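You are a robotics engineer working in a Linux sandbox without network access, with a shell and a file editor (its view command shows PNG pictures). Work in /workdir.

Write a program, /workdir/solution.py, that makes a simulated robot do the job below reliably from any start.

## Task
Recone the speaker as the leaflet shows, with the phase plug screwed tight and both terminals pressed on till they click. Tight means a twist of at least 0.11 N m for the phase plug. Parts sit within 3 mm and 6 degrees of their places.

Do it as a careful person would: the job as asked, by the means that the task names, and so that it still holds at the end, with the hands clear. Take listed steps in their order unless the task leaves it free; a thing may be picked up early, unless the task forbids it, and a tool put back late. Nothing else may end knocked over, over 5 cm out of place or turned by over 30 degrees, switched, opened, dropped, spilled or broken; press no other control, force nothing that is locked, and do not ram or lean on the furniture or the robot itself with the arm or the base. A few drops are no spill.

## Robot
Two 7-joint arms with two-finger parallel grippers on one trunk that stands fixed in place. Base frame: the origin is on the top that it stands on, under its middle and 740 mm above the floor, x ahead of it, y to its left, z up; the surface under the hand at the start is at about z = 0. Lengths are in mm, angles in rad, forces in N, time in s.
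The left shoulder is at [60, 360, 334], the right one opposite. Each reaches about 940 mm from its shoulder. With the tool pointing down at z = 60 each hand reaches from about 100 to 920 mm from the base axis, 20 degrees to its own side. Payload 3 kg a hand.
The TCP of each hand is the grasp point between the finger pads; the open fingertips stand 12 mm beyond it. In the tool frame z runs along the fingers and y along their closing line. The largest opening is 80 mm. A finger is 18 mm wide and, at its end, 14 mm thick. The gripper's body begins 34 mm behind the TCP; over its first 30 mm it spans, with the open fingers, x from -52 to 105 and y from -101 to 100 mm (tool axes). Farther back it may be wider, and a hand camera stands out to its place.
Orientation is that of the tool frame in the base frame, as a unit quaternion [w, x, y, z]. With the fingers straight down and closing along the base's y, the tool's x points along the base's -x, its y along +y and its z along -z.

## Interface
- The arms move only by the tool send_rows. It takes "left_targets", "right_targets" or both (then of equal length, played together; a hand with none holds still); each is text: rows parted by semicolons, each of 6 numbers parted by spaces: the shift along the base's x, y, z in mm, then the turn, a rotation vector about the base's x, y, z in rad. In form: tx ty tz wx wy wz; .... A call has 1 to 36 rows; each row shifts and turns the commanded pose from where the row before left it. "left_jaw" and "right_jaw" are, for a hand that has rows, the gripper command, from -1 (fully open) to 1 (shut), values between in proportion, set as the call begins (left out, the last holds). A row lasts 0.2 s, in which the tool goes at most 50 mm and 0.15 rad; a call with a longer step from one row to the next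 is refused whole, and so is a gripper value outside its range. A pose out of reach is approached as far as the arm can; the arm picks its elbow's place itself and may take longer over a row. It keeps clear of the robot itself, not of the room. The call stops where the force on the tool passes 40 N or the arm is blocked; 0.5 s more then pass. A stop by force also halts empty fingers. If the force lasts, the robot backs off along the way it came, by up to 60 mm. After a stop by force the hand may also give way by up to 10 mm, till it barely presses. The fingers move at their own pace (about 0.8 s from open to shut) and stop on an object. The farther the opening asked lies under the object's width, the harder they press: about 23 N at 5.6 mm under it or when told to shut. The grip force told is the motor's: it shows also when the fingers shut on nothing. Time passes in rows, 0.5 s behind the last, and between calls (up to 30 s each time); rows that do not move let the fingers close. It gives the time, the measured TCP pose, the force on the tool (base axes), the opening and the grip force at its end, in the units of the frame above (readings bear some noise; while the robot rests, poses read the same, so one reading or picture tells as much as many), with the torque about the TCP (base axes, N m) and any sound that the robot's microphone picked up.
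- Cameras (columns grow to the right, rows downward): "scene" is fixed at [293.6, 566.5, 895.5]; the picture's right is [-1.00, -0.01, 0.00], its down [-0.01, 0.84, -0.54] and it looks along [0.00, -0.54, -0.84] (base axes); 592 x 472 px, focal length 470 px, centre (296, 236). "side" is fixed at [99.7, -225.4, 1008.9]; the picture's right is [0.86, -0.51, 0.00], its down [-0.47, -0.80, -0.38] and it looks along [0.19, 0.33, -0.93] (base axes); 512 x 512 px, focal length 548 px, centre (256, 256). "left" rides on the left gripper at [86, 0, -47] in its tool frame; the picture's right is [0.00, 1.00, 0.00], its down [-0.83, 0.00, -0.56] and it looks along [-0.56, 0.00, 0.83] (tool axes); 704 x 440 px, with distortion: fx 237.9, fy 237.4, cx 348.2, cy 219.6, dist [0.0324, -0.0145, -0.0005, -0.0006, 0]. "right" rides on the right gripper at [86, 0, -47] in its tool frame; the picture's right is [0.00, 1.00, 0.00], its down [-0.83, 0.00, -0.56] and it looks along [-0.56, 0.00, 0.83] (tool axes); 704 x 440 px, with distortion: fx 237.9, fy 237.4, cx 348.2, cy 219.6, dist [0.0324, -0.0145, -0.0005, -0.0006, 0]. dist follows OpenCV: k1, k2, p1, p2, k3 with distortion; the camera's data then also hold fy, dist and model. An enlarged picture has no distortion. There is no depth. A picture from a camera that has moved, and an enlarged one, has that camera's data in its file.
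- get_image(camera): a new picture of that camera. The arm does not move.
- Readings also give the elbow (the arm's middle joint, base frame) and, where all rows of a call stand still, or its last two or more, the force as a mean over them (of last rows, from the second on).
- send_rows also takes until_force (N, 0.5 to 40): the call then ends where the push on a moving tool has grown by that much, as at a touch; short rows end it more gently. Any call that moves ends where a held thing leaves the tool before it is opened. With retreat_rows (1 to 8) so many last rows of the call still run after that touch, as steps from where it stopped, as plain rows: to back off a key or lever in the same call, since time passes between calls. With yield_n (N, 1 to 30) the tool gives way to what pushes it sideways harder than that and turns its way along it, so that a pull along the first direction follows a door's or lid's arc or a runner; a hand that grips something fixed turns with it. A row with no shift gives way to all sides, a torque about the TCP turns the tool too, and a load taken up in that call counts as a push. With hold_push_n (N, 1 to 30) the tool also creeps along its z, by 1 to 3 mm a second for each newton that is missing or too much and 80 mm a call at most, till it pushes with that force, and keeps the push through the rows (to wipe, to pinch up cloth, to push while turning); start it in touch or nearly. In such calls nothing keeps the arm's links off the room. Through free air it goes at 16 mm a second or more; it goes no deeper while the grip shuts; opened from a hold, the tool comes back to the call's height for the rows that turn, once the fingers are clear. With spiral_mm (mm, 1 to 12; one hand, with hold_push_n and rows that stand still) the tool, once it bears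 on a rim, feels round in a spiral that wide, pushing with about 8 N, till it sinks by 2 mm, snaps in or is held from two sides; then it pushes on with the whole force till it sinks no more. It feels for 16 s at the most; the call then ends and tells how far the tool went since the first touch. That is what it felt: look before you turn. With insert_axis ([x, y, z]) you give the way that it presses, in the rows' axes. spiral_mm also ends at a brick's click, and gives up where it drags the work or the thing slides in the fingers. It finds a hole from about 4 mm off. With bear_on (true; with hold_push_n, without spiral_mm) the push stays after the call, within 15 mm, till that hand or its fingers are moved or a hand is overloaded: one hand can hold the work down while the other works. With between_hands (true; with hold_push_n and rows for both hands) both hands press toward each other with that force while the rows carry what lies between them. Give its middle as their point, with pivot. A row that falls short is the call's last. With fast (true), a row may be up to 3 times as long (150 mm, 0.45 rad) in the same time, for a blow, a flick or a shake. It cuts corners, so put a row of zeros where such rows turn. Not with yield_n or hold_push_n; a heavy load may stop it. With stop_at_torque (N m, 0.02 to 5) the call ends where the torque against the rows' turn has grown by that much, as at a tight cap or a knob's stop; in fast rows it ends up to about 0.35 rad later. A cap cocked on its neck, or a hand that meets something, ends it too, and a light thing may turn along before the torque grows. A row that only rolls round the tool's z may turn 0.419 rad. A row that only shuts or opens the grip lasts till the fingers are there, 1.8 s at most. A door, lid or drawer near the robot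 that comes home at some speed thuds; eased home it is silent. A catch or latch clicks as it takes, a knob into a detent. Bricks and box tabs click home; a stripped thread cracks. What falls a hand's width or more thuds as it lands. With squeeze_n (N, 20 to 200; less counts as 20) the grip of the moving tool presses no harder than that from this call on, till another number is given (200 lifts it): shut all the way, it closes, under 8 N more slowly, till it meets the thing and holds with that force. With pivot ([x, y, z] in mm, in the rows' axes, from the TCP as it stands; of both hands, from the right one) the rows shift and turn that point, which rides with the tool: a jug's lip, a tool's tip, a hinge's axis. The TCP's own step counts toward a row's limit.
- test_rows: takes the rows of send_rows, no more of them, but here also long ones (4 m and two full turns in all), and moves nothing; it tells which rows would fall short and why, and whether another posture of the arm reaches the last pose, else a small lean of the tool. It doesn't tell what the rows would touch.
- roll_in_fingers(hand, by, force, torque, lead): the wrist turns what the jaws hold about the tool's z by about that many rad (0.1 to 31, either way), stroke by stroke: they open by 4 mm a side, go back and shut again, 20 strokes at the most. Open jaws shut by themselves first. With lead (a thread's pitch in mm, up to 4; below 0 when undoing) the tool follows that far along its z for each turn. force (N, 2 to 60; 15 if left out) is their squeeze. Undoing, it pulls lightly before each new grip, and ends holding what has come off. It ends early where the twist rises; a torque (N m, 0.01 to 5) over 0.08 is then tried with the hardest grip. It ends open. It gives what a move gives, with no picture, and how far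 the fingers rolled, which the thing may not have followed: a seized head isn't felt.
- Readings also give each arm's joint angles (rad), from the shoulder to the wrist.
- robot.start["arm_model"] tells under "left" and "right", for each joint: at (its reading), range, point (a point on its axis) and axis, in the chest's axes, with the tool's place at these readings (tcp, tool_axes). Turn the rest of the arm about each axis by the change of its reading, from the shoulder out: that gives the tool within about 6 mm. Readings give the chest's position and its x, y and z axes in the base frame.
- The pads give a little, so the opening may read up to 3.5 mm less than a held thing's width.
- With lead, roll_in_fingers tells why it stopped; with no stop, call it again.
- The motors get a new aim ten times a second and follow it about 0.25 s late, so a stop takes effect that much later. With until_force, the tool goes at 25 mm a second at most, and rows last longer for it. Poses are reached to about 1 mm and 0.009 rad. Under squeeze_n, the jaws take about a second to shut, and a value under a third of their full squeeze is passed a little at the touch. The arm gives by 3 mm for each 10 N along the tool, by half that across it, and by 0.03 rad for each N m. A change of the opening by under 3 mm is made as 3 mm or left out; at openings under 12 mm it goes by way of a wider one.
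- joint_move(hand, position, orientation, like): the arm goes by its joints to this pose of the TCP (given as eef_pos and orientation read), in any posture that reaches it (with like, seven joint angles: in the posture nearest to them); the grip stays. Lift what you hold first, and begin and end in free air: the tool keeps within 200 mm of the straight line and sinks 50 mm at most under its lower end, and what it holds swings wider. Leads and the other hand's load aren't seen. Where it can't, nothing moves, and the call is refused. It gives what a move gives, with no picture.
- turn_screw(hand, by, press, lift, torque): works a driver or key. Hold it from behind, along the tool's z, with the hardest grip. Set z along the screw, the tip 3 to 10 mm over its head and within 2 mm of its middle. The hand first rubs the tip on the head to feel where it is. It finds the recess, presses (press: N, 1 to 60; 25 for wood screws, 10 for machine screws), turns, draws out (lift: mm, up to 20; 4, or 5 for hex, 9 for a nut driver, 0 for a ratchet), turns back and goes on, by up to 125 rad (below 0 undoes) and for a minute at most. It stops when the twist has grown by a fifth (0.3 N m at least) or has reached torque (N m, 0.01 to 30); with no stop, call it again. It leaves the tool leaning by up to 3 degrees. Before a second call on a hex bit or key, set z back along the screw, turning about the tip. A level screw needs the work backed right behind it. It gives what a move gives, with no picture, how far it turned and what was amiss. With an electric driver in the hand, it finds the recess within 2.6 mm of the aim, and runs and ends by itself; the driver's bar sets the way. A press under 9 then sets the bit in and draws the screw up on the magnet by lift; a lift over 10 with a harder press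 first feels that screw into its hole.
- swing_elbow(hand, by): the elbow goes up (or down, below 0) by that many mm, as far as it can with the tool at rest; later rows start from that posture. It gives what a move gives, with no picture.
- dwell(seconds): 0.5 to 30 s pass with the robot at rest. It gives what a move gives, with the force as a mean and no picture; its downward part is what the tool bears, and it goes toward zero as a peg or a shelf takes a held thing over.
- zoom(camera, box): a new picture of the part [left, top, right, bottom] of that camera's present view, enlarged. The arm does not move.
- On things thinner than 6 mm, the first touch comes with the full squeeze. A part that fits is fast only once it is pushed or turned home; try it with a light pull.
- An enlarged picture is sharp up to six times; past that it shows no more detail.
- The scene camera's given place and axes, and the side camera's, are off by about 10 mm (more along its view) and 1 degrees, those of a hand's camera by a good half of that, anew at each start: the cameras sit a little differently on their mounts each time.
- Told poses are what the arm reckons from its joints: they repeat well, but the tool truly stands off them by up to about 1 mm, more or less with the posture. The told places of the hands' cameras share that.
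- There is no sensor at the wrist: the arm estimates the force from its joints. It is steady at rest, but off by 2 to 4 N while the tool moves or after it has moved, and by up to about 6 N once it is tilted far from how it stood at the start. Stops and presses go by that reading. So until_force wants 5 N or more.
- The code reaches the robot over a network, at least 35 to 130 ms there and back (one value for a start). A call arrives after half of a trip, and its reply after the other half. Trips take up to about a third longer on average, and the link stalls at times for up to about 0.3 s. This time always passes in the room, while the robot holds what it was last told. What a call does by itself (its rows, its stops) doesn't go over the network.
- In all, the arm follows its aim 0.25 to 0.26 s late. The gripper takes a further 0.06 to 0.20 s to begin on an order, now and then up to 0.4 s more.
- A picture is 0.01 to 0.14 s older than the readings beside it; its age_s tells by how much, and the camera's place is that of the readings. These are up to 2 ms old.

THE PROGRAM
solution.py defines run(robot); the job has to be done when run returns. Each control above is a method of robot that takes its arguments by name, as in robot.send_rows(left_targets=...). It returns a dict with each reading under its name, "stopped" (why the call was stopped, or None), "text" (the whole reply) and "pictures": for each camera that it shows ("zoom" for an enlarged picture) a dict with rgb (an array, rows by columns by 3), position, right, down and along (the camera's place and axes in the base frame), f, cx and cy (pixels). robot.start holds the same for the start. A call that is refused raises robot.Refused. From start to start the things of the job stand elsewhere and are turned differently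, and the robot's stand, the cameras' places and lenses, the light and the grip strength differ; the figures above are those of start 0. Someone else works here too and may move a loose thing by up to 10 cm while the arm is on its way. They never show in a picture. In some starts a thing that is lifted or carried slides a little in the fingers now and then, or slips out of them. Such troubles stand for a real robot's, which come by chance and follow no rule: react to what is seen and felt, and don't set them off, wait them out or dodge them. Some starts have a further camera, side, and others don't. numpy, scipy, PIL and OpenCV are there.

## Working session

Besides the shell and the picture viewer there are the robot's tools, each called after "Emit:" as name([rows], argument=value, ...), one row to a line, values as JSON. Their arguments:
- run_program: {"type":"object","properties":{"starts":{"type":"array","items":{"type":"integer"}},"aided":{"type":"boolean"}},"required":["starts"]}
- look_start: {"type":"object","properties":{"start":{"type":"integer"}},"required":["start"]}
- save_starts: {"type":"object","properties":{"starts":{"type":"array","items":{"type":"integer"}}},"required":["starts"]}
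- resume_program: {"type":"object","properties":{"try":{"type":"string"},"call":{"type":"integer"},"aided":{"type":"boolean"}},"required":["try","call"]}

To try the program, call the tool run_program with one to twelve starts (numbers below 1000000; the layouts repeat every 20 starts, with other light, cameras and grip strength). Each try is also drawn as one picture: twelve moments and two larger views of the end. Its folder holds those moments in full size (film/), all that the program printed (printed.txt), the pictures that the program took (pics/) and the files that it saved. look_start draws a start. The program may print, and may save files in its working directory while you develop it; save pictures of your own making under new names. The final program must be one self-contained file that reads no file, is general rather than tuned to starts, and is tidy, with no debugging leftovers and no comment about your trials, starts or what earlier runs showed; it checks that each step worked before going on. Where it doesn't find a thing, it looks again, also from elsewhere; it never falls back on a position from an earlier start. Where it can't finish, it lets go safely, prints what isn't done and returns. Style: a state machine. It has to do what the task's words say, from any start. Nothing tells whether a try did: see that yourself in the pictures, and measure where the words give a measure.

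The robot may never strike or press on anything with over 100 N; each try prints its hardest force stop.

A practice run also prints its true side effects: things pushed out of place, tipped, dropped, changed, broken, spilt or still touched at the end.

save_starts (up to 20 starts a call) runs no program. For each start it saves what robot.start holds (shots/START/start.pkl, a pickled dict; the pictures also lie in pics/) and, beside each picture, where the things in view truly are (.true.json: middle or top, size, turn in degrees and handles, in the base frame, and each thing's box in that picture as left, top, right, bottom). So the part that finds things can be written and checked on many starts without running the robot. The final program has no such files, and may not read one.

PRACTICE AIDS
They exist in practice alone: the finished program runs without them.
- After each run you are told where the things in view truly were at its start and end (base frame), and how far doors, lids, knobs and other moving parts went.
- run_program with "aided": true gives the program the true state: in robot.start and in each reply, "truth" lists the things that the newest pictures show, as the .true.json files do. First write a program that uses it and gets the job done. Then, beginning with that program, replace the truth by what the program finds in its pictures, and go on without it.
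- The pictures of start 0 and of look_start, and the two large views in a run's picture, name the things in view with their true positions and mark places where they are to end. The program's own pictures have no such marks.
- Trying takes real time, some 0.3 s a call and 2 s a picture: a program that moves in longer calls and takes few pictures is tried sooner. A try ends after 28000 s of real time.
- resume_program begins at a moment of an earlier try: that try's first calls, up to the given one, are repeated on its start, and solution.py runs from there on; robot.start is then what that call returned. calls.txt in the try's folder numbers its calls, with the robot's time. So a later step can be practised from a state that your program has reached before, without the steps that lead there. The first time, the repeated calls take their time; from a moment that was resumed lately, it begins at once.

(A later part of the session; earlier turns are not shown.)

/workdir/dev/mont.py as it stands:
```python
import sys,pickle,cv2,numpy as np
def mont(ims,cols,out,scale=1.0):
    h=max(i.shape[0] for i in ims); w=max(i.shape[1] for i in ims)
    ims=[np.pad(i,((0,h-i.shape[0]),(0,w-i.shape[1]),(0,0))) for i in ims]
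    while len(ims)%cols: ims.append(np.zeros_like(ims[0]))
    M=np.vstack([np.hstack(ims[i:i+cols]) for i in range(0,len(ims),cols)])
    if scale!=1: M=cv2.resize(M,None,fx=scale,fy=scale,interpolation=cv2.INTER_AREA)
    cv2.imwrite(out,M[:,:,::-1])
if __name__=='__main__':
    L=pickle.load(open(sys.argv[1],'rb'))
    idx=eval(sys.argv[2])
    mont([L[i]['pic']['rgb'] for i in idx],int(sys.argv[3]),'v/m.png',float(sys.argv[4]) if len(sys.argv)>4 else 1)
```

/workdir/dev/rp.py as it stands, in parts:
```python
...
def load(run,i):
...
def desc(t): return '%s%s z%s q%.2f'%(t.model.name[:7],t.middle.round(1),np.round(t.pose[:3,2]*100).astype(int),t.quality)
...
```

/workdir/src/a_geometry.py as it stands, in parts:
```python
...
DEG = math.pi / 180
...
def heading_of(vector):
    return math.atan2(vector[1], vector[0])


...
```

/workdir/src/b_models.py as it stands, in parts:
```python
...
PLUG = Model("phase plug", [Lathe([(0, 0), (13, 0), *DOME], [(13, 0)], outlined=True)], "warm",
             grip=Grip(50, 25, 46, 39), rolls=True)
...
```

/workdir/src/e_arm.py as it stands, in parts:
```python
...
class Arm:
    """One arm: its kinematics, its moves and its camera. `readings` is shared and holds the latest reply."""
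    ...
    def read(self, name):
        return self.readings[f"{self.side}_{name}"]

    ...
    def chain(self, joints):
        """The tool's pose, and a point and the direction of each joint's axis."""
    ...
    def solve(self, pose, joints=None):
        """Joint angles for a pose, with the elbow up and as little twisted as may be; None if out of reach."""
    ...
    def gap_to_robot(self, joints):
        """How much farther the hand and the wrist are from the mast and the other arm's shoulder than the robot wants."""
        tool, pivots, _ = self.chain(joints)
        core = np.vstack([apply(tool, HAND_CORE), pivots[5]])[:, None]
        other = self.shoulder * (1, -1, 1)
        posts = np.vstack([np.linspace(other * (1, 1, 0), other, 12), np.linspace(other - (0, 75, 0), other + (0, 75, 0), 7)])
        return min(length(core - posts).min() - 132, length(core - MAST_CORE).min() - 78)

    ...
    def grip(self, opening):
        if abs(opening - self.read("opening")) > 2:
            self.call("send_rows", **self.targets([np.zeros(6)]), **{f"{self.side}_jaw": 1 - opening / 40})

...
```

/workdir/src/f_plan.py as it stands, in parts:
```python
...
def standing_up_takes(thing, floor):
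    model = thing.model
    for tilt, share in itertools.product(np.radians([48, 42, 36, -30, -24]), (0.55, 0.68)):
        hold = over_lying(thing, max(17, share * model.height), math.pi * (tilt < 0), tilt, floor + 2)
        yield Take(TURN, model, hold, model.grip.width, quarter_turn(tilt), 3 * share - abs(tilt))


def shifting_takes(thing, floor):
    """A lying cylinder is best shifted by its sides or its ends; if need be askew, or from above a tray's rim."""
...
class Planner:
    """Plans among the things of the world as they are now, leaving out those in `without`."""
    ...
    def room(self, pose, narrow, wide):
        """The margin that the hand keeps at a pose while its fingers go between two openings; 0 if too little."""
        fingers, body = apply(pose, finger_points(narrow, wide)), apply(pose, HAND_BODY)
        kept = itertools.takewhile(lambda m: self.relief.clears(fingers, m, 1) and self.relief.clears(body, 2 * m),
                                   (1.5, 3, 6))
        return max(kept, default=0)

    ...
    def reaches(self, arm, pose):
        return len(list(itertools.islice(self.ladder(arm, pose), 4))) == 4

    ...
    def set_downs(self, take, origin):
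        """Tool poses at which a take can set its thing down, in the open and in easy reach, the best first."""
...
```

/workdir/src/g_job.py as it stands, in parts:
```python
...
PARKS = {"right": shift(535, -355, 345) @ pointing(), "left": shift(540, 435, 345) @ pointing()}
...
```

```bash
cd /workdir; cat src/c_vision.py
```

```text
# ---------------------------------------------------------------------------------------------
# Vision
# ---------------------------------------------------------------------------------------------

SEEN_WELL = 0.4
HOLE_SHADE = 0.12
SLIDES = [(0, 0, 0), (5, 0, 0), (-5, 0, 0), (0, 5, 0), (0, -4, 0), (0, 0, 9), (0, 0, -9)]


def ramp(values, low, high):
    return np.clip((values - low) / (high - low), 0, 1)


def sample(image, pixels):
    """The image's values at these pixels, zero outside."""
    flat = pixels.reshape(-1, 2).astype(np.float32)
    rows = np.resize(flat, (len(flat) // 1024 + 1, 1024, 2))
    values = cv2.remap(image, rows, None, cv2.INTER_LINEAR)
    return values.reshape(-1, *image.shape[2:])[:len(flat)].reshape(pixels.shape[:-1] + image.shape[2:])


def camera_pose(data):
    left, _, right = np.linalg.svd(np.array([data["right"], data["down"], data["along"]]).T)
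    pose = shift(*data["position"])
    pose[:3, :3] = left @ right
    return pose


@dataclass
class Camera:
    """What is learned about a hand camera: its true pose in the told one, and its colour cast."""
    mount: np.ndarray = field(default_factory=lambda: np.eye(4))
    cast: np.ndarray = None
    calibrated: bool = False


class Picture:
    def __init__(self, data, camera, fingers):
        self.camera, self.fingers = camera, fingers
        self.told = camera_pose(data)
        self.focal, self.centre = data["f"], np.array([data["cx"], data["cy"]]) - 0.5
        self.rgb = rgb = np.asarray(data["rgb"], np.float32)
        self.size = np.array(rgb.shape[1::-1])
        lab = cv2.GaussianBlur(cv2.cvtColor(rgb / 255, cv2.COLOR_RGB2Lab), (0, 0), 0.9)
        self.slopes = [cv2.Scharr(lab, -1, 1 - axis, axis, scale=1 / 32) for axis in (0, 1)]
        self.grain = 0.3 + 2.5 * float(np.median(length(self.slopes[0])))
        red, green, blue = np.log(cv2.GaussianBlur(rgb, (0, 0), 0.8) + 8).transpose(2, 0, 1)
        chroma = np.array([red - green, (red + green) / 2 - blue])
        if camera.cast is None:
            camera.cast = np.median(chroma, axis=(1, 2), keepdims=True)
        self.redness, self.warmth = chroma - camera.cast
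        self.light = (red + green + blue) / 3
        self.colours = {}

    @property
    def pose(self):
        return self.told @ self.camera.mount

    @property
    def eye(self):
        return self.pose[:3, 3]

    def colour(self, name):
        """How well each pixel matches a colour, from 0 to 1."""
        if name not in self.colours:
            self.colours[name] = self._match(name).astype(np.float32)
        return self.colours[name]

    def _match(self, name):
        if name == "warm":
            return ramp(self.warmth, 0.35, 0.55) * ramp(self.redness, 1.3, 1.1)
        if name == "red":
            return ramp(self.redness - 0.5 * self.warmth, 0.3, 0.6)
        if name == "green":
            return ramp(self.redness, -0.08, -0.2)
        if name == "cream":
            return ramp(self.warmth, 0.1, 0.18) * ramp(self.redness, -0.08, 0.0)
        if name == "paper":
            return ramp(self.redness, 0.01, 0.04) * ramp(self.warmth, 0.0, 0.03)
        shade = ramp(self.light - np.percentile(self.light, 70), -0.4, -0.8)
        return shade * ramp(self.warmth, 0.5, 0.3) * ramp(abs(self.redness), 0.3, 0.15)

    def pixels(self, seen):
        """The pixels of points given in the camera's frame."""
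        return seen[..., :2] * (self.focal / np.maximum(seen[..., 2:], 1)) + self.centre

    def project(self, points):
        return self.pixels(apply(invert(self.pose), points))

    def inside(self, pixels):
        return (abs(pixels - self.size / 2) < self.size / 2 - 4).all(-1)

    def shows(self, points, things):
        """Which of the points are in the picture and hidden neither by the things nor by the fingers."""
        shown = self.inside(self.project(points))
        for thing in (*things, self.fingers):
            shown[shown] = ~thing.hides(points[shown], self.eye)
        return shown


class Edges:
    """A picture's edges near the expected outline of some things: a few candidates for each outline point."""

    def __init__(self, picture, things, others, reach):
        self.picture = picture
        found = []
        for thing in things:
            eye = apply(invert(thing.pose), picture.eye)
            for shape in thing.model.shapes:
                points, tangents = shape.edges(eye, 0.6 + thing.model.radius / 30)
                found.append((apply(thing.pose, points), tangents @ thing.pose[:3, :3].T))
        points, tangents = map(np.vstack, zip(*found))
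        shown = picture.shows(points, [*things, *others])
        self.share = shown.sum() / (np.sum(~np.any([t.hides(points, picture.eye) for t in things], axis=0)) + 1)
        self.points = points = points[shown]
        self.pixels = picture.project(points)
        along = picture.project(points + 0.05 * tangents[shown]) - self.pixels
        along /= length(along)[:, None] + 1e-12
        self.normals = along[:, ::-1] * [1, -1]
        self.scale = picture.focal / np.maximum(apply(invert(picture.pose), points)[:, 2], 1)
        self.blur = np.hypot(things[0].model.roughness, 0.55 / self.scale)

        width = int(min(reach * np.median(np.r_[self.scale, 1]), 40)) + 4
        offsets = np.arange(-width, width + 0.1, 0.5)
        across = self.pixels[:, None] + self.normals[:, None] * offsets[:, None]
        dx, dy = (sample(slope, across) for slope in picture.slopes)
        steep = length(dx * self.normals[:, None, :1] + dy * self.normals[:, None, 1:])
        askew = length(dx * along[:, None, :1] + dy * along[:, None, 1:])
        before, here, after = steep[:, :-2], steep[:, 1:-1], steep[:, 2:]
        peaks = (here > before) & (here >= after) & (askew[:, 1:-1] < 0.6 * here)
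        strength = peaks * here ** 2 / (here ** 2 + picture.grain ** 2)
        offsets = offsets[1:-1] + 0.25 * (before - after) / np.minimum(before - 2 * here + after, -1e-6)
        best = np.argsort(-peaks.astype(float) * here * np.exp(-(offsets / width) ** 2), axis=1)[:, :5]
        self.offsets = np.take_along_axis(offsets, best, 1) / self.scale[:, None]
        self.strength = np.take_along_axis(strength, best, 1)

    def moved(self, motion, mount):
        """How far, in mm across itself, the outline goes when the things and the camera's mount move."""
        seen = apply(invert(self.picture.pose @ mount) @ motion, self.points)
        return ((self.picture.pixels(seen) - self.pixels) * self.normals).sum(1) / self.scale


def fit(pictures, things, others, reach, slack, axes=np.eye(4), mount_slack=None):
    """Move the things, as one body, till their outlines lie on the pictures' edges.

    `slack` is how far they are expected to be off along and about `axes`; with `mount_slack` the
    camera's mount is corrected too. Returns how well the visible outline is matched, from 0 to 1;
    the first thing's quality is that, lessened if little of the outline is visible.
    """
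    slack = np.r_[slack, mount_slack or []] + 1e-6
    total = np.zeros(len(slack))
    units = np.diag(np.resize([1e-2] * 3 + [1e-4] * 3, len(slack)))

    def motions(step):
        frame = axes.copy()
        frame[:3, 3] = things[0].middle
        return frame @ nudge(step[:6]) @ invert(frame), nudge(step[6:]) if mount_slack else np.eye(4)

    for window in (reach, reach / 2, reach / 5, 0):
        edges = [Edges(picture, things, others, window) for picture in pictures]
        offsets, strength, blur = (np.concatenate([getattr(e, name) for e in edges])
                                   for name in ("offsets", "strength", "blur"))
        if len(blur) < 12:
            things[0].quality = 0.0
            return 0.0
        slopes = np.stack([np.concatenate([e.moved(*motions(unit)) for e in edges]) / unit.sum() for unit in units], 1)
        step = np.zeros(len(slack))
        for width in np.linspace(0.6, 0.25, 8) * window:
            misses = offsets - (slopes @ step)[:, None]
            match = strength * np.exp(-0.5 * misses ** 2 / (blur ** 2 + width ** 2)[:, None])
            weights = match / (match.sum(1, keepdims=True) + 0.2) * (40 * len(edges) / len(blur) / blur ** 2)[:, None]
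            normal = slopes.T @ (slopes * weights.sum(1)[:, None]) + np.diag(slack ** -2.0)
            step = np.linalg.solve(normal, slopes.T @ (weights * offsets).sum(1) - total / slack ** 2)
        total += step
        motion, mount = motions(step)
        for thing in things:
            thing.pose = motion @ thing.pose
        pictures[0].camera.mount = pictures[0].camera.mount @ mount
    things[0].quality = match.max(1).mean() * min(1.0, 2.5 * max(e.share for e in edges))
    return match.max(1).mean()


def propose(picture, model, places):
    """For each way of resting, the poses at which the picture shows the model's colours, the likeliest first."""
    back = invert(picture.pose)
    colours = [picture.colour(name) for name, _ in model.marks]

    def shade(colour, seen, probes, yaw):
        offsets = (probes @ (back @ turn(z=yaw))[:3, :3].T).astype(np.float32)
        return sample(colour, picture.pixels(seen[:, None] + offsets))

    def best_first(rest, span, probes):
        inner = probes[0][0]
        centre = (inner.min(0) + inner.max(0)) * (0.5, 0.5, 0)
        probes, radii = [pairs - centre for pairs in probes], length((inner - centre)[:, :2])
        tinted = sample(colours[0], picture.project(places + (0, 0, inner[:, 2].mean()))) > 0.5
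        size = 2 * int(radii.min() / model.margin) + 3
        near = places[cv2.dilate(tinted.astype(np.uint8), np.ones((size, size), np.uint8)) > 0]
        seen = apply(back, near).astype(np.float32)
        widest = max(length(pairs[0, :, :2]).max() for pairs in probes)
        yaws = angles(int(span * widest / model.margin / 2) + 12 if span else 1, span) - span / 2
        scores = np.zeros((len(yaws), len(near)))
        for row, yaw in zip(scores, yaws):
            likely = shade(colours[0], seen, probes[0][0, ::7], yaw).mean(1) > 0.35
            for colour, (inside, outside) in zip(colours, probes):
                contrast = shade(colour, seen[likely], inside, yaw) * (1.25 - shade(colour, seen[likely], outside, yaw))
                row[likely] += contrast.mean(1) / len(colours)
        while scores.size and scores.max() > 0.3:
            yaw, place = np.unravel_index(scores.argmax(), scores.shape)
            yield shift(*near[place]) @ turn(z=yaws[yaw]) @ shift(*-centre) @ rest
            scores[np.ix_(np.cos(yaws - yaws[yaw]) > 0.7, length(near - near[place]) < 4 * model.margin)] = 0

    return [best_first(*rest) for rest in model.rests]


def tint(picture, thing, others):
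    """The share of the thing's first mark that has its colour in the picture."""
    colour, shapes = thing.model.marks[0]
    points = apply(thing.pose, np.vstack([shape.surface(thing.model.radius / 8) for shape in shapes]))
    pixels = picture.project(points[picture.shows(points, others)])
    return sample(picture.colour(colour), pixels).sum() / max(len(pixels), 1)


def refined(picture, thing, others, reach, leaning=False):
    """A copy of the thing, fitted to the picture. A part's quality tells how well its colour matches, too."""
    thing = Thing(thing.model, thing.pose)
    sink, tilt = (6, 0.2) if leaning else (0.2 * (thing.model in PARTS) if picture.camera.calibrated else 8, 0)
    fit([picture], [thing], others, reach, [10, 10, sink, tilt, tilt, 0.2])
    if thing.model in PARTS:
        thing.quality *= min(1.0, tint(picture, thing, others) / 0.7)
    return thing


def centred(measured, planned):
    """A measured hold, once the pads have centred and straightened the thing between them as was planned."""
    return planned @ nudge(difference(np.eye(4), invert(planned) @ measured) * (1, 0, 1, 0, 1, 0))


def fitted_in_hand(picture, thing, others, tool, first_hold):
    """A copy of a held thing, fitted to the picture: as the fingers first took it, or else as it has slid in them."""
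    def fitted(pose, slack, handicap):
        trial = Thing(thing.model, pose)
        fit([picture], [trial], others, 3.5, slack, tool)
        return trial.quality - handicap, trial

    firm, loose = [2, 0.5, 0.2, 0.02, 0.003, 0.04], [4, 0.5, 3, 0.02, 0.1, 0.06]
    trials = [fitted(tool @ invert(first_hold), firm, 0), fitted(thing.pose, firm, 0.02)]
    trials += [fitted(tool @ shift(x, 0, z) @ turn(y=tilt * DEG) @ invert(tool) @ thing.pose, loose, 0.08) for x, z, tilt in SLIDES]
    return max(trials, key=lambda trial: trial[0])[1]


def right_way_round(picture, thing, others):
    """The cylinder, or its flipped self, by what marks its foot: the flat end, the winding or the hole."""
    def mean(image, radius, height):
        points = apply(thing.pose, Lathe([(radius, height), (radius + 0.01, height)]).surface(0.5))
        points = points[picture.shows(points, [thing, *others])]
        return np.median(sample(image, picture.project(points))) if len(points) > 3 else np.nan

    height = thing.model.height
    if thing.model is PLUG:
        return max(thing, refined(picture, thing.flipped(), others, 3), key=lambda t: t.quality)
    if thing.model is COIL:
        wrong = mean(picture.redness, 16.7, height - 8) - mean(picture.redness, 16.7, 8) > 0.05
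    else:
        foot, top = (mean(picture.light, 5, z) - mean(picture.light, 1, z) for z in (0, height))
        wrong = foot < HOLE_SHADE or top > HOLE_SHADE
    return thing.flipped() if wrong else thing
```

```bash
cd /workdir; cat src/b_models.py; cat dev/hooks.py; cat dev/ed.py; cat dev/rp.py; cat dev/p_off.py
```

```text
# ---------------------------------------------------------------------------------------------
# The things of the job. A part's origin is at its foot and its z axis points up when it is seated.
# ---------------------------------------------------------------------------------------------

@dataclass(frozen=True)
class Grip:
    """How a part is taken from above: the tool's height over its foot, the fingers' openings, and how far
    the part stands ahead of the pads' middle."""
    height: float
    width: float
    approach: float
    release: float
    ahead: float = 0.0


@dataclass(eq=False)
class Model:
    """A kind of thing. `marks` are its coloured patches as (colour, shapes); by default it is all of one colour."""
    name: str
    shapes: list
    colour: str = None
    margin: float = 3.0
    yaws: float = 0.0
    stock: int = 1
    grip: Grip = None
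    rolls: bool = False
    roughness: float = 0.25
    marks: list = None

    def __post_init__(self):
        self.marks = self.marks or [(self.colour, self.shapes)]
        self.surface = np.vstack([shape.surface(1.5) for shape in self.shapes])
        self.sparse = self.surface[::len(self.surface) // 600 + 1]
        self.height = self.surface[:, 2].max()
        self.radius = length(self.surface[:, :2]).max()
        self.reach = length(self.surface - (0, 0, self.height / 2)).max()

    @cached_property
    def rests(self):
        """The ways in which it rests on a flat top: (pose, the range of turns that look different, probes)."""
        rests = [(np.eye(4), self.yaws)]
        if self.rolls:
            rests.append((shift(-self.height / 2, 0, self.radius) @ turn(y=90 * DEG), 360 * DEG))
        return [(pose, yaws, [self._probes(shapes, pose) for _, shapes in self.marks]) for pose, yaws in rests]

    def _probes(self, shapes, pose):
        """Points just inside and just outside of the shapes' outline, seen from above."""
        points = apply(pose, np.vstack([shape.surface(1.0) for shape in shapes]))
        corner = points[:, :2].min(0) - 5
        cells = np.rint((points[:, :2] - corner) * 2).astype(int)
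        mask = np.zeros(cells.max(0)[::-1] + 10, np.uint8)
        mask[cells[:, 1], cells[:, 0]] = 1
        mask = cv2.morphologyEx(mask, cv2.MORPH_CLOSE, np.ones((4, 4), np.uint8))
        outline = max(cv2.findContours(mask, cv2.RETR_EXTERNAL, cv2.CHAIN_APPROX_NONE)[0], key=len)[:, 0] / 2
        chosen = np.linspace(0, len(outline), 32, endpoint=False).astype(int)
        inward = (np.roll(outline, -5, 0) - np.roll(outline, 5, 0))[chosen, ::-1] * [1, -1]
        inward = np.c_[inward / length(inward)[:, None], np.zeros(len(chosen))]
        rim = np.array([(*xy, points[length(points[:, :2] - xy) < 2.5, 2].mean()) for xy in outline[chosen] + corner])
        return np.array([rim + self.margin * inward, rim - self.margin * inward])


@dataclass(eq=False)
class Thing:
    model: Model
    pose: np.ndarray
    quality: float = 0.0

    @property
    def middle(self):
        return apply(self.pose, (0, 0, self.model.height / 2))

    @property
    def points(self):
        return apply(self.pose, self.model.sparse)

    def become(self, other):
        self.pose, self.quality = other.pose, other.quality

    def flipped(self):
        """The same thing with its ends swapped."""
        return Thing(self.model, self.pose @ shift(z=self.model.height) @ turn(x=math.pi), self.quality)

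    def overlaps(self, other):
        """Whether the two stand on much the same patch of the bench."""
        hulls = [cv2.convexHull(thing.points[:, :2].astype(np.float32)) for thing in (self, other)]
        return cv2.intersectConvexConvex(*hulls)[0] > 0.4 * min(map(cv2.contourArea, hulls))

    def hides(self, points, eye):
        rays = points - eye
        near = length(np.cross(self.middle - eye, rays)) < length(rays) * self.model.reach
        if near.any():
            back = invert(self.pose)
            points, eye = apply(back, points[near]), apply(back, eye)
            near[near] = np.any([shape.hides(points, eye) for shape in self.model.shapes], axis=0)
        return near


def tray_model(colour, half_x, half_y):
    shapes, corner = [], 12.0
    for quarter, (far, wide) in enumerate([(half_x, half_y), (half_y, half_x)] * 2):
        at, half = turn(z=quarter * 90 * DEG), wide - corner
        shapes.append(Lathe([(2, -half), (2, half)], at=at @ shift(far - 2, 0, TRAY_RIM - 2) @ turn(x=90 * DEG), outlined=True))
        shapes.append(Lathe([(corner, 0), (corner, TRAY_RIM), (corner - 4, TRAY_RIM), (corner - 4, 0)], span=45 * DEG,
                            at=at @ shift(far - corner, half) @ turn(z=45 * DEG)))
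    top = Box((-half_x, -half_y, TRAY_RIM - 2), (half_x, half_y, TRAY_RIM - 2))
    return Model(colour + " tray", shapes, margin=8, yaws=180 * DEG, marks=[(colour, [top])])


def board_shapes(at):
    pins = [Lathe([(2, 0), (2, 7), (0, 10.3)], [(11.5, 0), (4, 0)], at=at @ shift(y=y)) for y in (20, -20)]
    return [Box((-12.5, -35.6, -3), (12.5, 35.6, 0), at), *pins]


def terminal_model(name, colour):
    body = Lathe([(0, 0), (7.2, 0), (7.9, 0.7), (7.9, 19.1), (7.2, 19.8), (0, 19.8)], [(7.2, 0.1), (7.2, 19.6)], outlined=True)
    return Model(name, [body], colour, grip=Grip(20, 15, 30, 24, ahead=3), rolls=True, roughness=0.35)


TRAY_FLOOR, TRAY_RIM = 5.0, 13.0
GASKET_RADIUS, GASKET_SPAN = 82.5, 0.745
BOARD_AT = shift(-111, 0, 34.2)
BLACK_PIN, RED_PIN = BOARD_AT @ shift(y=20), BOARD_AT @ shift(y=-20)

BOARD = Model("terminal board", board_shapes(np.eye(4)))
BASKET = Model("basket", [
    Lathe([(91, 77.2), (91, 85.5), (89.5, 85.5), (89, 80.2), (74, 80.2), (74, 77.2), (91, 77.2)],
          [(91, 77.2), (91, 85.5), (89.6, 85.5), (74, 80.2), (74, 77.2)]),
    Lathe([(49, 0), (49, 43.6), (40, 43.6), (40, 33.6), (20, 33.6), (20, 12), (14.3, 12), (14.3, 47.6), (12.5, 49.6),
           (3, 49.6), (3, 59.6), (0, 59.6)], [(49, 43.6), (40, 43.6), (40, 33.6), (20, 33.6), (14.3, 47.6), (12.5, 49.6)]),
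    *[Box((85.3, -1.9, 80.2), (89.4, 1.9, 85.5), turn(z=45 * DEG + angle)) for angle in angles(4)],
    *board_shapes(BOARD_AT),
], yaws=360 * DEG, marks=[("red", [Lathe([(0, 0), (11.5, 0)], at=RED_PIN)]), ("cream", board_shapes(BOARD_AT)[:1])])
LEAFLET = Model("leaflet", [Box((0, -210, 0), (3, 210, 326), turn(y=36 * DEG))], margin=10, yaws=60 * DEG,
                marks=[("paper", [Box((0, -210, 0), (1, 210, 90), turn(y=36 * DEG))])])
TRAYS = [tray_model("cream", 125, 125), tray_model("green", 125, 120)]
PEG = Model("peg", [Lathe([(12, 0), (12, 12), (0, 12)], [(12, 0), (12, 12)], outlined=True)], "warm")

COIL = Model("voice coil", [Lathe([(14.9, 0), (16.7, 0), (16.7, 50), (14.9, 50), (14.9, 0)],
                                  [(16.7, 0), (16.7, 50), (14.9, 50)], outlined=True)],
             "warm", 2.5, grip=Grip(47, 32, 56, 42), rolls=True)
SPIDER = Model("spider", [Lathe([(17.3, 0), (46, 0), (46, 1), (20.4, 1), (20.4, 11.3), (17.3, 11.3), (17.3, 0)],
                                [(46, 0), (46, 1), (20.4, 11.3), (17.3, 11.3), (17.3, 0)])],
               "warm", 4, grip=Grip(17.5, 40, 60, 50))
SURROUND = Lathe([(66, 25.6), (71.5, 29), (77, 25.2), (84.5, 25.2)], [(66, 25.6), (84.5, 25.1)])
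CONE = Model("cone", [Lathe([(17.3, 0), (40, 15), (66, 25.6)]), SURROUND,
                      Lathe([(17.3, 4), (24.8, 27.6), (23.4, 27.9)], [(24.8, 27.6), (23.4, 27.9)])],
             margin=6, grip=Grip(33.5, 48, 64, 58), marks=[("dark", [SURROUND])])
GASKET = Model("gasket", [
    Lathe([(77, 0), (88, 0), (88, 12), (77, 12), (77, 0)], [(77, 0), (88, 0), (88, 12), (77, 12)],
          at=shift(-GASKET_RADIUS), span=GASKET_SPAN),
    *[Box((77, 0, 0), (88, -0.3 * end, 12), shift(-GASKET_RADIUS) @ turn(z=end * GASKET_SPAN)) for end in (1, -1)],
], "warm", yaws=360 * DEG, stock=4, grip=Grip(18.5, 10.5, 27, 19))
DOME = [(13 * math.cos(angle), 45.5 + 17.5 * math.sin(angle)) for angle in np.linspace(0, 90 * DEG, 13)]
PLUG = Model("phase plug", [Lathe([(0, 0), (13, 0), *DOME], [(13, 0)], outlined=True)], "warm",
             grip=Grip(50, 25, 46, 39), rolls=True)
BLACK, RED = terminal_model("black terminal", "dark"), terminal_model("red terminal", "red")
PARTS = [COIL, SPIDER, CONE, GASKET, PLUG, BLACK, RED]

MAST = Model("mast", [Box((-60, -32, 0), (34, 32, 70), drawn=False), Box((-60, -25, 0), (5, 25, 700), drawn=False),
                      Lathe([(45, 0), (45, 20), (0, 20)])])
ARM_BASE = Model("arm base", [Lathe([(75, 0), (75, 420), (0, 420)]), Box((-155, -95, 0), (15, 95, 100), drawn=False)])
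FIXTURES = [Thing(MAST, shift()), Thing(ARM_BASE, shift(60, 360)), Thing(ARM_BASE, shift(60, -360))]


@dataclass(frozen=True, eq=False)
class Seat:
    """A part's place in the basket. It may first touch `entry` above it, and is screwed or pressed down `rest`."""
    model: Model
    pose: np.ndarray
    entry: float
    rest: float = 0.0


STEPS = [
    [Seat(COIL, shift(z=12), 48)],
    [Seat(SPIDER, shift(z=43.7), 19)],
    [Seat(CONE, shift(z=56.4), 6)],
    [Seat(GASKET, turn(z=angle) @ shift(GASKET_RADIUS - 0.3, 0, 82), 5) for angle in angles(4)],
    [Seat(PLUG, shift(z=49.6), 35, rest=4.5)],
    [Seat(BLACK, BLACK_PIN, 11, rest=1), Seat(RED, RED_PIN, 11, rest=1)],
]


# ======================= development hooks =======================
import pickle, time, traceback, re
np.set_printoptions(precision=1, suppress=True, linewidth=250)
_log = open('dev.log', 'w'); _snaps = []; _J = [None]; _ncalls = [0]
def LOG(*a):
    _log.write(' '.join(str(x) for x in a) + '\n'); _log.flush()
def _d(p): return '(%.1f %.1f %.1f h%.0f t%.0f)' % (*p[:3, 3], (heading_of(p[:3, 1]) / DEG - 90 + 180) % 360 - 180, math.degrees(math.asin(np.clip(p[2, 0], -1, 1))))
def _truth(thing):
    T = [t for t in _J[0].readings.get('truth', []) if 'centre' in t and thing.model.name in t['name']]
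    if not T: return ''
    p = apply(thing.pose, thing.model.surface); loc = (thing.model.surface.min(0) + thing.model.surface.max(0)) / 2
    c = apply(thing.pose, loc); t = min(T, key=lambda t: length(c - t['centre']))
    return 'err%s tilt%s' % (c - t['centre'], t.get('tilt'))
def _t(t): return '%s%s z%s q%.2f %s' % (t.model.name[:7], t.middle, np.round(t.pose[:3, 2] * 100).astype(int), t.quality, _truth(t))
def _wrap(cls, name, after):
    f = getattr(cls, name)
    def g(self, *a, **k):
        r = f(self, *a, **k); after(self, r, *a, **k); return r
    g.__name__ = name
    setattr(cls, name, g)
def _call(self, r, control, **k):
    _ncalls[0] += 1
    extra = [l for l in r['text'].split('\n') if not l.startswith(('t:', 'left_', 'right_', 'chest', 'left joints', 'right joints', 'stops so far', 'hardest press', 'truth', 'age_s'))]
    if control != 'zoom' and (extra or r['stopped'] or _state[0] == 'press'):
        LOG('    !', control, _d(self.pose), 'F', self.read('force'), 'op', self.read('opening'), r['stopped'] and r['stopped'].replace("the force on the tool changed by as much as was asked; the commanded pose now lies on the row's line, as far along as the tool got", 'touch'), [e[:150].replace("the force on the tool changed by as much as was asked; the commanded pose now lies on the row's line, as far along as the tool got", 'touch') for e in extra])
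_wrap(Arm, 'call', _call)
def _look(self, pic, *a, **k):
    j = _J[0]
    _snaps.append(dict(state=_state[0], side=self.side, t=j.readings['t'], told=pic.told, focal=pic.focal, centre=pic.centre, rgb=cv2.imencode('.png', pic.rgb.astype(np.uint8))[1], mount=self.camera.mount.copy(), cast=self.camera.cast, cal=self.camera.calibrated,
        tool=self.pose, opening=self.read('opening'), things=[(t.model.name, t.pose.copy(), t.quality, t in j.world.seated.values(), t is j.part) for t in j.world.things], truth=j.readings.get('truth'), joints=self.joints, hold=None if j.take is None else j.take.hold.copy()))
    LOG('    pic', len(_snaps) - 1, self.side[0], _d(self.pose))
_wrap(Arm, 'look', _look)
_tr = Arm.can_follow
def _cf(self, legs):
    real = self.robot.test_rows; box = []
    class R:
        Refused = self.robot.Refused
        def test_rows(s, **k):
            r = real(**k); box.append(r['text']); return r
    rob, self.robot = self.robot, R()
    try: ok = _tr(self, legs)
    finally: self.robot = rob
    if not ok: LOG('    test fails', self.side[0], _d(legs[1][-1]), _d(legs[2][-1]), len(legs[1]), re.sub(r'\s+', ' ', box[0])[:170] if box else 'refused')
    return ok
Arm.can_follow = _cf
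_wrap(Job, 'travel', lambda s, r, arm, goal, *a, **k: r or LOG('    no travel', arm.side[0], _d(goal)))
_wrap(Job, 'calibrate', lambda s, r, arm: LOG('  calibrated', arm.side, r, difference(np.eye(4), arm.camera.mount) * [1, 1, 1, 1e3, 1e3, 1e3], _t(s.world.speaker[0])))
_wrap(Job, 'sees_part', lambda s, r: LOG('  sees', r, _t(s.part)))
_wrap(Job, 'measure_hold', lambda s, r, *a: LOG('  hold', r, 'op', s.arm.read('opening'), apply(invert(s.arm.pose), s.part.middle), 'lean %.1f' % (lean(s.part.pose) / DEG), _t(s.part)))
_wrap(World, 'follow_speaker', lambda s, r, *a: LOG('  speaker', r, s.speaker[0].pose[:3, 3], 'yaw %.2f q%.2f' % (heading_of(s.speaker[0].pose[:3, 0]) / DEG, s.speaker[0].quality)))
_wrap(World, 'follow_board', lambda s, r, *a: LOG('  board', r, s.speaker[0].pose[:3, 3], 'yaw %.2f' % (heading_of(s.speaker[0].pose[:3, 0]) / DEG)))
_wrap(World, 'pin_down', lambda s, r, p, t: LOG('  pin', r, _t(t)))
_wrap(World, 'sits', lambda s, r, p, t, seat: LOG('  sits', r, t.middle - Thing(t.model, s.place(seat)).middle, _t(t)))
_state = ['']
def run(robot):
    job = _J[0] = Job(robot)
    state = job.survey
    try:
        while state:
            name = _state[0] = state.__name__
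            if name != 'choose': LOG('%s t=%.0f cpu=%.0f' % (name.upper(), job.readings['t'], time.process_time()), job.part.model.name if job.part else '', ('%s %s w%.0f o%.0f' % ('STX'[job.take.purpose], job.arm.side, job.take.width, job.take.opening)) if name == 'pick' else '')
            try: state = state()
            except Exception:
                LOG(traceback.format_exc()); print('fault'); job.faults += 1; state = job.recover; continue
            if name == 'survey':
                for t in job.world.things[3:]: LOG('   ', _t(t))
            if name == 'align' and state == job.insert: LOG('  aligned', difference(job.arm.pose, raised(job.seat_pose, job.seat.entry + 1)) * [1, 1, 1, 1e3, 1e3, 1e3])
            if name in ('insert', 'screw', 'press'):
                LOG('  left %.1f' % job.way_left, 'F', job.arm.read('force'), 'off', (job.arm.pose - job.seat_pose)[:2, 3], job.fastened)
    finally:
        pickle.dump(_snaps, open('snaps.pkl', 'wb'))
def sub(f,a,b):
    s=open(f).read(); assert s.count(a)==1,(f,a,s.count(a)); open(f,'w').write(s.replace(a,b))
def between(f,a,b,new):
    s=open(f).read(); i=s.index(a); j=s.index(b,i) if b else len(s); open(f,'w').write(s[:i]+new+s[j:])
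A,B,V,W,R,P,G=['/workdir/src/%s.py'%n for n in 'a_geometry b_models c_vision d_world e_arm f_plan g_job'.split()]
H='/workdir/dev/hooks.py'
import sys,pickle,glob,time
sys.path.insert(0,'dev')
from mont import mont
exec(''.join(open(f).read() for f in sorted(glob.glob('src/*.py'))))
np.set_printoptions(precision=2,suppress=True,linewidth=220)
MODELS={m.name:m for m in [*PARTS,PEG,BASKET,LEAFLET,*TRAYS]}
_c={}
def snaps(run):
    d=glob.glob('runs/%s*'%run)[0]
    if d not in _c: _c[d]=pickle.load(open(d+'/snaps.pkl','rb'))
    return _c[d]
def load(run,i):
    s=snaps(run)[i]; T=s['told']
    data=dict(right=T[:3,0],down=T[:3,1],along=T[:3,2],position=T[:3,3],f=s['focal'],cx=s['centre'][0]+.5,cy=s['centre'][1]+.5,rgb=cv2.imdecode(s['rgb'],1))
    pic=Picture(data,Camera(s['mount'].copy(),s['cast'],s['cal']),Thing(Model('fingers',finger_boxes(s['opening']-1,s['opening']+3)),s['tool']))
    w=World(); part=None
    for n,p,q,seated,cur in s['things']:
        if n in MODELS:
            t=Thing(MODELS[n],p.copy(),q); w.things.append(t)
            if seated:
                b=w.all(BASKET)[0]
                w.seated[min((x for st in STEPS for x in st if x.model is t.model),key=lambda x:length((b.pose@x.pose-p)[:3,3]))]=t
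            if cur: part=t
    return pic,w,part,s
def draw(pic,things,others=(),im=None,k=1,col=(0,255,0)):
    im=cv2.resize(pic.rgb.astype(np.uint8),None,fx=k,fy=k,interpolation=cv2.INTER_CUBIC) if im is None else im
    for t in things:
        e=Edges(pic,[t],[o for o in list(others)+list(things) if o is not t],0)
        for u in e.pixels: cv2.circle(im,(int(round((u[0]+.5)*k-.5)),int(round((u[1]+.5)*k-.5))),1,col,-1)
    return im
def desc(t): return '%s%s z%s q%.2f'%(t.model.name[:7],t.middle.round(1),np.round(t.pose[:3,2]*100).astype(int),t.quality)
def truth(s,t):
    T=[u for u in s['truth'] or [] if 'centre' in u and t.model.name in u['name']]
    return min(T,key=lambda u:length(t.middle-u['centre'])) if T else None
if __name__=='__main__':
    ims=[]
    for i in eval(sys.argv[2]):
        pic,w,part,s=load(sys.argv[1],i)
        im=draw(pic,w.things[3:]) if len(sys.argv)>5 else pic.rgb.astype(np.uint8)
        cv2.putText(im,'%d %s'%(i,s['state']),(5,25),0,0.9,(255,255,0),2); ims.append(im)
    mont(ims,int(sys.argv[3]),'v/m.png',float(sys.argv[4]))
import sys,pickle,glob,time
sys.path.insert(0,'dev')
from layouts import layouts
exec(''.join(open(f).read() for f in sorted(glob.glob('src/[a-f]_*.py'))))
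np.set_printoptions(precision=0,suppress=True,linewidth=200)
def world_of(U,flip=0):
    w=World()
    for t in U:
        n=t['name']; c=np.array(t['centre'],float); y=t.get('yaw',0)*DEG+90*DEG
        at=lambda z:shift(c[0],c[1],z)@turn(z=y)
        if 'basket' in n: w.things.append(Thing(BASKET,at(0)@shift(16.7)))
        elif 'leaflet' in n: w.things.append(Thing(LEAFLET,at(0)@shift(-96.5)))
        elif 'tray' in n: w.things.append(Thing(TRAYS['green' in n],at(0)))
        elif 'gasket' in n: w.things.append(Thing(GASKET,at(5)@shift(10)))
        elif 'cloth' in n: w.things.append(Thing(Model('cloth',[Box((-110,-100,0),(110,100,70))]),shift(c[0],c[1])))
        else:
            m=[m for m in PARTS if m.name in n][0]
            if t['tilt']>45: w.things.append(Thing(m,shift(c[0],c[1],c[2]-m.radius if m is PLUG else (5 if c[2]>10 else 0))@turn(z=y-(90*DEG if m is PLUG else 0)+flip*math.pi)@m.rests[1][0]))
            else: w.things.append(Thing(m,at(5)))
            if m is CONE: w.things.append(Thing(PEG,at(5)))
    return w
def desc(pose): return '(%.0f %.0f h%.0f t%.0f)'%(*pose[:2,3],(heading_of(pose[:3,1])/DEG-90+180)%360-180,math.degrees(math.asin(-pose[2,0]))*-1)
if __name__=='__main__':
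  LY=layouts(); st=pickle.load(open('shots/1/start.pkl','rb'))
  arms=[Arm(None,s,st,None) for s in('right','left')]
  for s in eval(sys.argv[1]):
   for flip in (0,1):
    w=world_of(LY[s],flip); out=[]; t0=time.time()
    if not w.all(BASKET): print(s,'no basket'); continue
    for step in STEPS:
        seats=list(step); stuck=[]
        while seats:
            T=[t for m in {x.model for x in seats} for t in w.loose(m) if t not in stuck]
            if not T: break
            t=T[0]; pl=Planner(arms,w,t); show=not flip or t.model in (PLUG,BLACK,RED)
            v=next(Planner(arms,w).views(t,arms,190),None) if show else 1
            k=next(pl.takes(t,seats),None)
            if k is None: out.append(t.model.name[:3]+' NONE'); stuck.append(t); continue
            g=t.pose@k.hold
            if show and (v is None or k.purpose or pl.room(g,k.width,k.opening)<3 or len(sys.argv)>2): out.append('%s %s%s%s r%g%s'%(t.model.name[:3],'STX'[k.purpose],k.arm.side[0],desc(g),pl.room(g,k.width,k.opening),' NOVIEW' if v is None else ''))
            if k.purpose==SEAT:
                seat,spin=next(pl.seatings(k,seats)); t.pose=w.place(seat); w.seated[seat]=t; seats.remove(seat)
            else:
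                P=next(pl.set_downs(k,t.middle)); t.pose=P@invert(k.hold)
                if len(sys.argv)>2: out[-1]+='>'+desc(P)
                if t.pose[2,2]>.8: t.pose=shift(*t.middle[:2],w.floor(t.middle))
    print(s,flip,'%.0fs'%(time.time()-t0),' | '.join(out),flush=True)
```

```bash
cd /workdir; cat src/a_geometry.py; cat dev/build.sh dev/sl.py; ls runs | tail -30
```

```text
"""Recone a loudspeaker with a two-armed robot.

Everything is found with the hand cameras: a search by colour proposes poses, and a fit of the
thing's edges makes them exact. A state machine (class Job) then takes the leaflet's steps in
order: find the part, pick it, stand it up if it lies, seat it, fasten it, and check it.

Lengths are in mm and angles in rad. A pose is a 4 x 4 matrix, in the base frame unless said otherwise.
"""
import itertools
import math
from collections import Counter
from dataclasses import dataclass, field, replace
from functools import cache, cached_property

import cv2
import numpy as np

DEG = math.pi / 180


# ---------------------------------------------------------------------------------------------
# Poses
# ---------------------------------------------------------------------------------------------

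def shift(x=0.0, y=0.0, z=0.0):
    pose = np.eye(4)
    pose[:3, 3] = x, y, z
    return pose


def turn(x=0.0, y=0.0, z=0.0):
    """The pose that turns by a rotation vector."""
    pose = np.eye(4)
    pose[:3, :3] = cv2.Rodrigues(np.array([x, y, z], float))[0]
    return pose


def nudge(step):
    """The pose made of a shift and a rotation vector."""
    return shift(*step[:3]) @ turn(*step[3:])


def turned(pose, vector):
    """The pose turned about its own origin by a rotation vector in base axes."""
    return shift(*pose[:3, 3]) @ turn(*vector) @ shift(*-pose[:3, 3]) @ pose


def raised(pose, height):
    return shift(z=height) @ pose


def invert(pose):
    return np.linalg.inv(pose)


def apply(pose, points):
    return np.asarray(points, float) @ pose[:3, :3].T + pose[:3, 3]


def difference(start, end):
    """The shift and the rotation vector, in base axes, that lead from one pose to another."""
    rotation = cv2.Rodrigues(end[:3, :3] @ start[:3, :3].T)[0].ravel()
    return np.r_[end[:3, 3] - start[:3, 3], rotation]


def length(vectors):
    return np.linalg.norm(vectors, axis=-1)


def lean(pose, other=np.eye(4)):
    """The angle between the z axes of two poses."""
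    return math.acos(np.clip(pose[:3, 2] @ other[:3, 2], -1, 1))


def angles(count, span=2 * math.pi):
    return np.arange(count) * span / count


def heading_of(vector):
    return math.atan2(vector[1], vector[0])


def grid(low, high, spacing):
    """Points (x, y, 0) that fill a rectangle, in rows of equal y."""
    x, y = np.meshgrid(np.arange(low[0], high[0], spacing), np.arange(low[1], high[1], spacing))
    return np.dstack([x, y, 0.0 * x])


def from_quaternion(w, x, y, z):
    size = math.hypot(x, y, z)
    return turn(*np.array([x, y, z]) * 2 * math.atan2(size, w) / max(size, 1e-12))


def to_quaternion(pose):
    vector = difference(np.eye(4), pose)[3:]
    angle = length(vector)
    return [math.cos(angle / 2)] + (vector * math.sin(angle / 2) / max(angle, 1e-12)).tolist()


def pointing(heading=0.0, tilt=0.0):
    """The tool pointing down with its camera behind it; a tilt leans the wrist along the heading."""
    return turn(z=heading) @ turn(y=tilt) @ np.diag([-1.0, 1.0, -1.0, 1.0])


# ---------------------------------------------------------------------------------------------
# Shapes. Each tells its surface points, the edges seen from an eye, and what it hides.
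# ---------------------------------------------------------------------------------------------

class Box:
    def __init__(self, low, high, at=np.eye(4), drawn=True):
        self.low, self.high = np.minimum(low, high).astype(float), np.maximum(low, high).astype(float)
        self.at, self.back, self.drawn = at, invert(at), drawn

    def _ticks(self, axis, spacing):
        count = int((self.high[axis] - self.low[axis]) / spacing) + 2
        return np.linspace(self.low[axis], self.high[axis], count)

    def surface(self, spacing):
        faces = []
        for axis in range(3):
            ticks = [self._ticks(i, math.inf if i == axis else spacing) for i in range(3)]
            faces.append(np.stack(np.meshgrid(*ticks), -1).reshape(-1, 3))
        return apply(self.at, np.vstack(faces))

    def edges(self, eye, spacing):
        points, tangents = [np.empty((0, 3))], [np.empty((0, 3))]
        for axis in range(3):
            size = self.high[axis] - self.low[axis]
            if self.drawn and size > 2.5:
                ticks = [self._ticks(i, min(spacing, size / 3.5) if i == axis else math.inf) for i in range(3)]
                ticks[axis] = (ticks[axis][1:] + ticks[axis][:-1]) / 2
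                points.append(np.stack(np.meshgrid(*ticks), -1).reshape(-1, 3))
                tangents.append(np.tile(self.at[:3, axis], (len(points[-1]), 1)))
        return apply(self.at, np.vstack(points)), np.vstack(tangents)

    def hides(self, points, eye):
        points = apply(self.back, points)
        rays = apply(self.back, eye) - points + 1e-9
        near, far = (self.low + 0.05 - points) / rays, (self.high - 0.05 - points) / rays
        enter, leave = np.minimum(near, far).max(1), np.maximum(near, far).min(1)
        return (leave > np.maximum(enter, 1 / length(rays))) & (enter < 1)


class Lathe:
    """A profile of (radius, height) pairs swept about z, by `span` to either side of x.

    `rings` are the circles that show as edges; `outlined` adds the silhouette of the walls.
    """

    def __init__(self, profile, rings=(), at=np.eye(4), span=math.pi, outlined=False):
        self.profile, self.rings = np.array(profile, float), rings
        self.at, self.back, self.span, self.outlined = at, invert(at), span, outlined
        self.along = np.diff(self.profile, axis=0)
        self.normal = self.along[:, ::-1] * [1, -1] / length(self.along)[:, None]
        self.level = (self.normal * self.profile[:-1]).sum(1)

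    def _sections(self, spacing):
        """Points along the profile, with the number of the segment that each lies on."""
        counts = (length(self.along) / spacing).astype(int) + 1
        segment = np.repeat(np.arange(len(counts)), counts)
        share = np.concatenate([(np.arange(n) + 0.5) / n for n in counts])
        return self.profile[segment] + share[:, None] * self.along[segment], segment

    def _ring(self, radius, height, spacing):
        count = max(12, int(2 * self.span * radius / spacing))
        angle = ((np.arange(count) + 0.5) / count * 2 - 1) * self.span
        cos, sin = np.cos(angle), np.sin(angle)
        return np.c_[radius * cos, radius * sin, np.full(count, height)], np.c_[-sin, cos, 0 * cos]

    def surface(self, spacing):
        sections = np.vstack([self._sections(spacing)[0], self.profile])
        return apply(self.at, np.vstack([self._ring(r, z, spacing)[0] for r, z in sections]))

    def edges(self, eye, spacing):
        found = [(np.empty((0, 3)), np.empty((0, 3)))] + [self._ring(r, z, spacing) for r, z in self.rings]
        if self.outlined:
            eye = apply(self.back, eye)
            sections, segment = self._sections(spacing)
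            outward, upward = self.normal[segment].T
            cos = (self.level[segment] - upward * eye[2]) / (outward * math.hypot(*eye[:2]) + 1e-9)
            for side in (1, -1):
                angle = heading_of(eye) + side * np.arccos(np.clip(cos, -1, 1))
                radial = np.c_[np.cos(angle), np.sin(angle)]
                points = np.c_[radial * sections[:, :1], sections[:, 1]]
                tangents = np.cross(np.c_[radial * outward[:, None], upward], eye - points)
                found.append((points[abs(cos) < 1], (tangents / length(tangents)[:, None])[abs(cos) < 1]))
        points, tangents = map(np.vstack, zip(*found))
        return apply(self.at, points), tangents @ self.at[:3, :3].T

    def hides(self, points, eye):
        points = apply(self.back, points)
        rays = apply(self.back, eye) - points
        reach = length(rays)[:, None]
        (x, y, z), (dx, dy, dz) = points.T[:, :, None], (rays / reach).T[:, :, None]
        outward, upward = self.normal.T
        start, rate = self.level - upward * z, -upward * dz
        a = outward ** 2 * (dx * dx + dy * dy) - rate ** 2 + 1e-14
        b = outward ** 2 * (x * dx + y * dy) - start * rate
        c = outward ** 2 * (x * x + y * y) - start ** 2
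        root = np.sqrt(np.maximum(b * b - a * c, 0))
        hidden = np.zeros(len(points), bool)
        for t in ((-b - root) / a, (-b + root) / a):
            radius = np.hypot(x + t * dx, y + t * dy)
            dr, dh = radius - self.profile[:-1, 0], z + t * dz - self.profile[:-1, 1]
            share = (dr * self.along[:, 0] + dh * self.along[:, 1]) / (self.along ** 2).sum(1)
            hit = (t > 1.5) & (t < reach) & (abs(share - 0.5) <= 0.5) & (abs(dr * outward + dh * upward) < 1e-3)
            hidden |= (hit & (x + t * dx >= radius * math.cos(self.span))).any(1)
        return hidden
#!/bin/bash
cd /workdir; cat src/*.py > solution.py; [ "$1" != final ] && cat dev/hooks.py >> solution.py; python3 -m py_compile solution.py && wc -l solution.py
import sys,re
out='';last=None;nt=0
for l in open(sys.argv[1]):
    w=l.split()
    if not w: continue
    if w[0] in('INSPECT','SEARCH','REVIEW','GIVE_UP','FINISH'):
        name=''.join(x[0] for x in w[3:])
        if w[0]!='INSPECT': out+=' '+w[0]
        elif name!=last: out+='\n%s@%s'%(name,w[1][2:]); last=name
        else: out+=' ;'
    elif w[0]=='PICK': out+=' %s%s'%(w[-4],w[-3][0])
    elif w[0] in('SET_DOWN','ALIGN','RELEASE','SCREW','PRESS','CARRY'): out+={'SET_DOWN':' down','ALIGN':'a','RELEASE':' rel','SCREW':' scr','PRESS':' pr','CARRY':' c'}[w[0]]
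    elif w[0]=='left': out+='[%s%s]'%(w[1],'!' if w[-1]=='True' else '')
    elif w[0]=='sits': out+=' ok' if w[1]=='True' else ' NOTSIT'
    elif w[0] in('pin','sees','hold','speaker','board','calibrated') and 'False' in w[:3]: out+=' NO-'+w[0]
    elif w[0]=='no': out+='~'
    elif w[0]=='test': out+='?'
    elif w[0]=='!' and not re.search(r'touch|heard: snap|fingers rolled|None \[\]',l): out+=' {'+l.split('op ',1)[1][:90].strip()+'}'
    elif w[0] in('Traceback','File') or 'Error' in l: out+='\n'+l.strip()
out=re.sub(r'\ng@\d+',' |',out)
out=re.sub(r' Sl ca\[-?[01]\.\d\] ok| Sr ca\[-?[01]\.\d\] ok',lambda m:' '+m.group(0)[2].upper(),out)
print(re.sub(r'[~?]{4,}',lambda m:'<%d~%d?>'%(m.group(0).count('~'),m.group(0).count('?')),out).strip().replace('\n',' / '))
019_start2
020_start6
021_start15
021_start6
022_start15
022_start6
023_start6
024_start0
024_start15
024_start2
024_start9
025_start201
025_start203
025_start204
025_start205
025_start211
025_start9
026_start201
026_start205
026_start207
026_start208
026_start210
026_start212
026_start213
026_start214
026_start216
026_start217
026_start218
026_start219
027_start218
```

```bash
cd /workdir; cat > dev/t212.py <<'E'
exec(open('dev/rp.py').read().split("if __name__")[0])
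pic,w,part,s=load('026_start212',72)
print(s['state'],desc(part))
for t in w.things[3:]: print(desc(t), t in w.seated.values())
st=pickle.load(open('shots/12/start.pkl','rb'))
arms=[Arm(None,x,st,PARKS[x]) for x in('right','left')]
pl=Planner(arms,w,part)
floor=w.floor(part.middle); print('floor',floor)
from collections import Counter
C=Counter()
for way in itertools.chain(standing_up_takes(part,floor),shifting_takes(part,floor)):
    pose=part.pose@way.hold
    wide=min(80, way.width + PLUG.grip.approach - PLUG.grip.width)
    rooms=[pl.room(pose,way.width,o) for o in (wide,way.release,way.width+5)]
    if any(rooms):
        r=[pl.reaches(a,pose) for a in arms]
        g=[None if a.solve(pose) is None else round(a.gap_to_robot(a.solve(pose))) for a in arms]
        sd=[next(pl.set_downs(replace(way,arm=a),part.middle),None) is not None for a,k in zip(arms,r) if k]
        print('STX'[way.purpose],pose[:3,3].round(0),'h%.0f t%.0f'%((heading_of(pose[:3,1])/DEG-90+180)%360-180,math.degrees(math.asin(pose[2,0]))),rooms,r,g,sd)
E
python3 dev/t212.py | head -90; python3 dev/rp.py 026_start212 "[71,72]" 2 0.8 draw
```

```text
inspect phase p[243.6 318.3  17.8] z[28 96  0] q0.76
basket[356.7  63.7  42.9] z[  0   0 100] q0.62 False
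leaflet[517.5  80.  131.9] z[  0   0 100] q0.47 False
cream t[ 346.6 -191.1    6.5] z[  0   0 100] q0.53 False
green t[347.7 309.    6.5] z[  0   0 100] q0.47 False
spider[356.   62.4  50.2] z[  0   0 100] q0.00 True
red ter[119.2 -91.8   7.9] z[-94  34   0] q0.41 False
black t[ 171.3 -153.6    7.8] z[ 95 -32   0] q0.52 False
voice c[356.5  63.   37.2] z[  0   0 100] q0.00 True
cone[357.1  62.9  70.8] z[  0   0 100] q0.00 True
phase p[243.6 318.3  17.8] z[28 96  0] q0.76 False
gasket[439.4  63.3  88.4] z[  0   0 100] q0.00 True
gasket[357.7 145.5  88.3] z[  0   0 100] q0.00 True
gasket[357.3 -18.6  88.1] z[  0   0 100] q0.00 True
gasket[274.7  65.7  88. ] z[  0   0 100] q0.67 True
peg[396.7 283.2  10.9] z[  0   0 100] q0.00 False
floor 5.0
```

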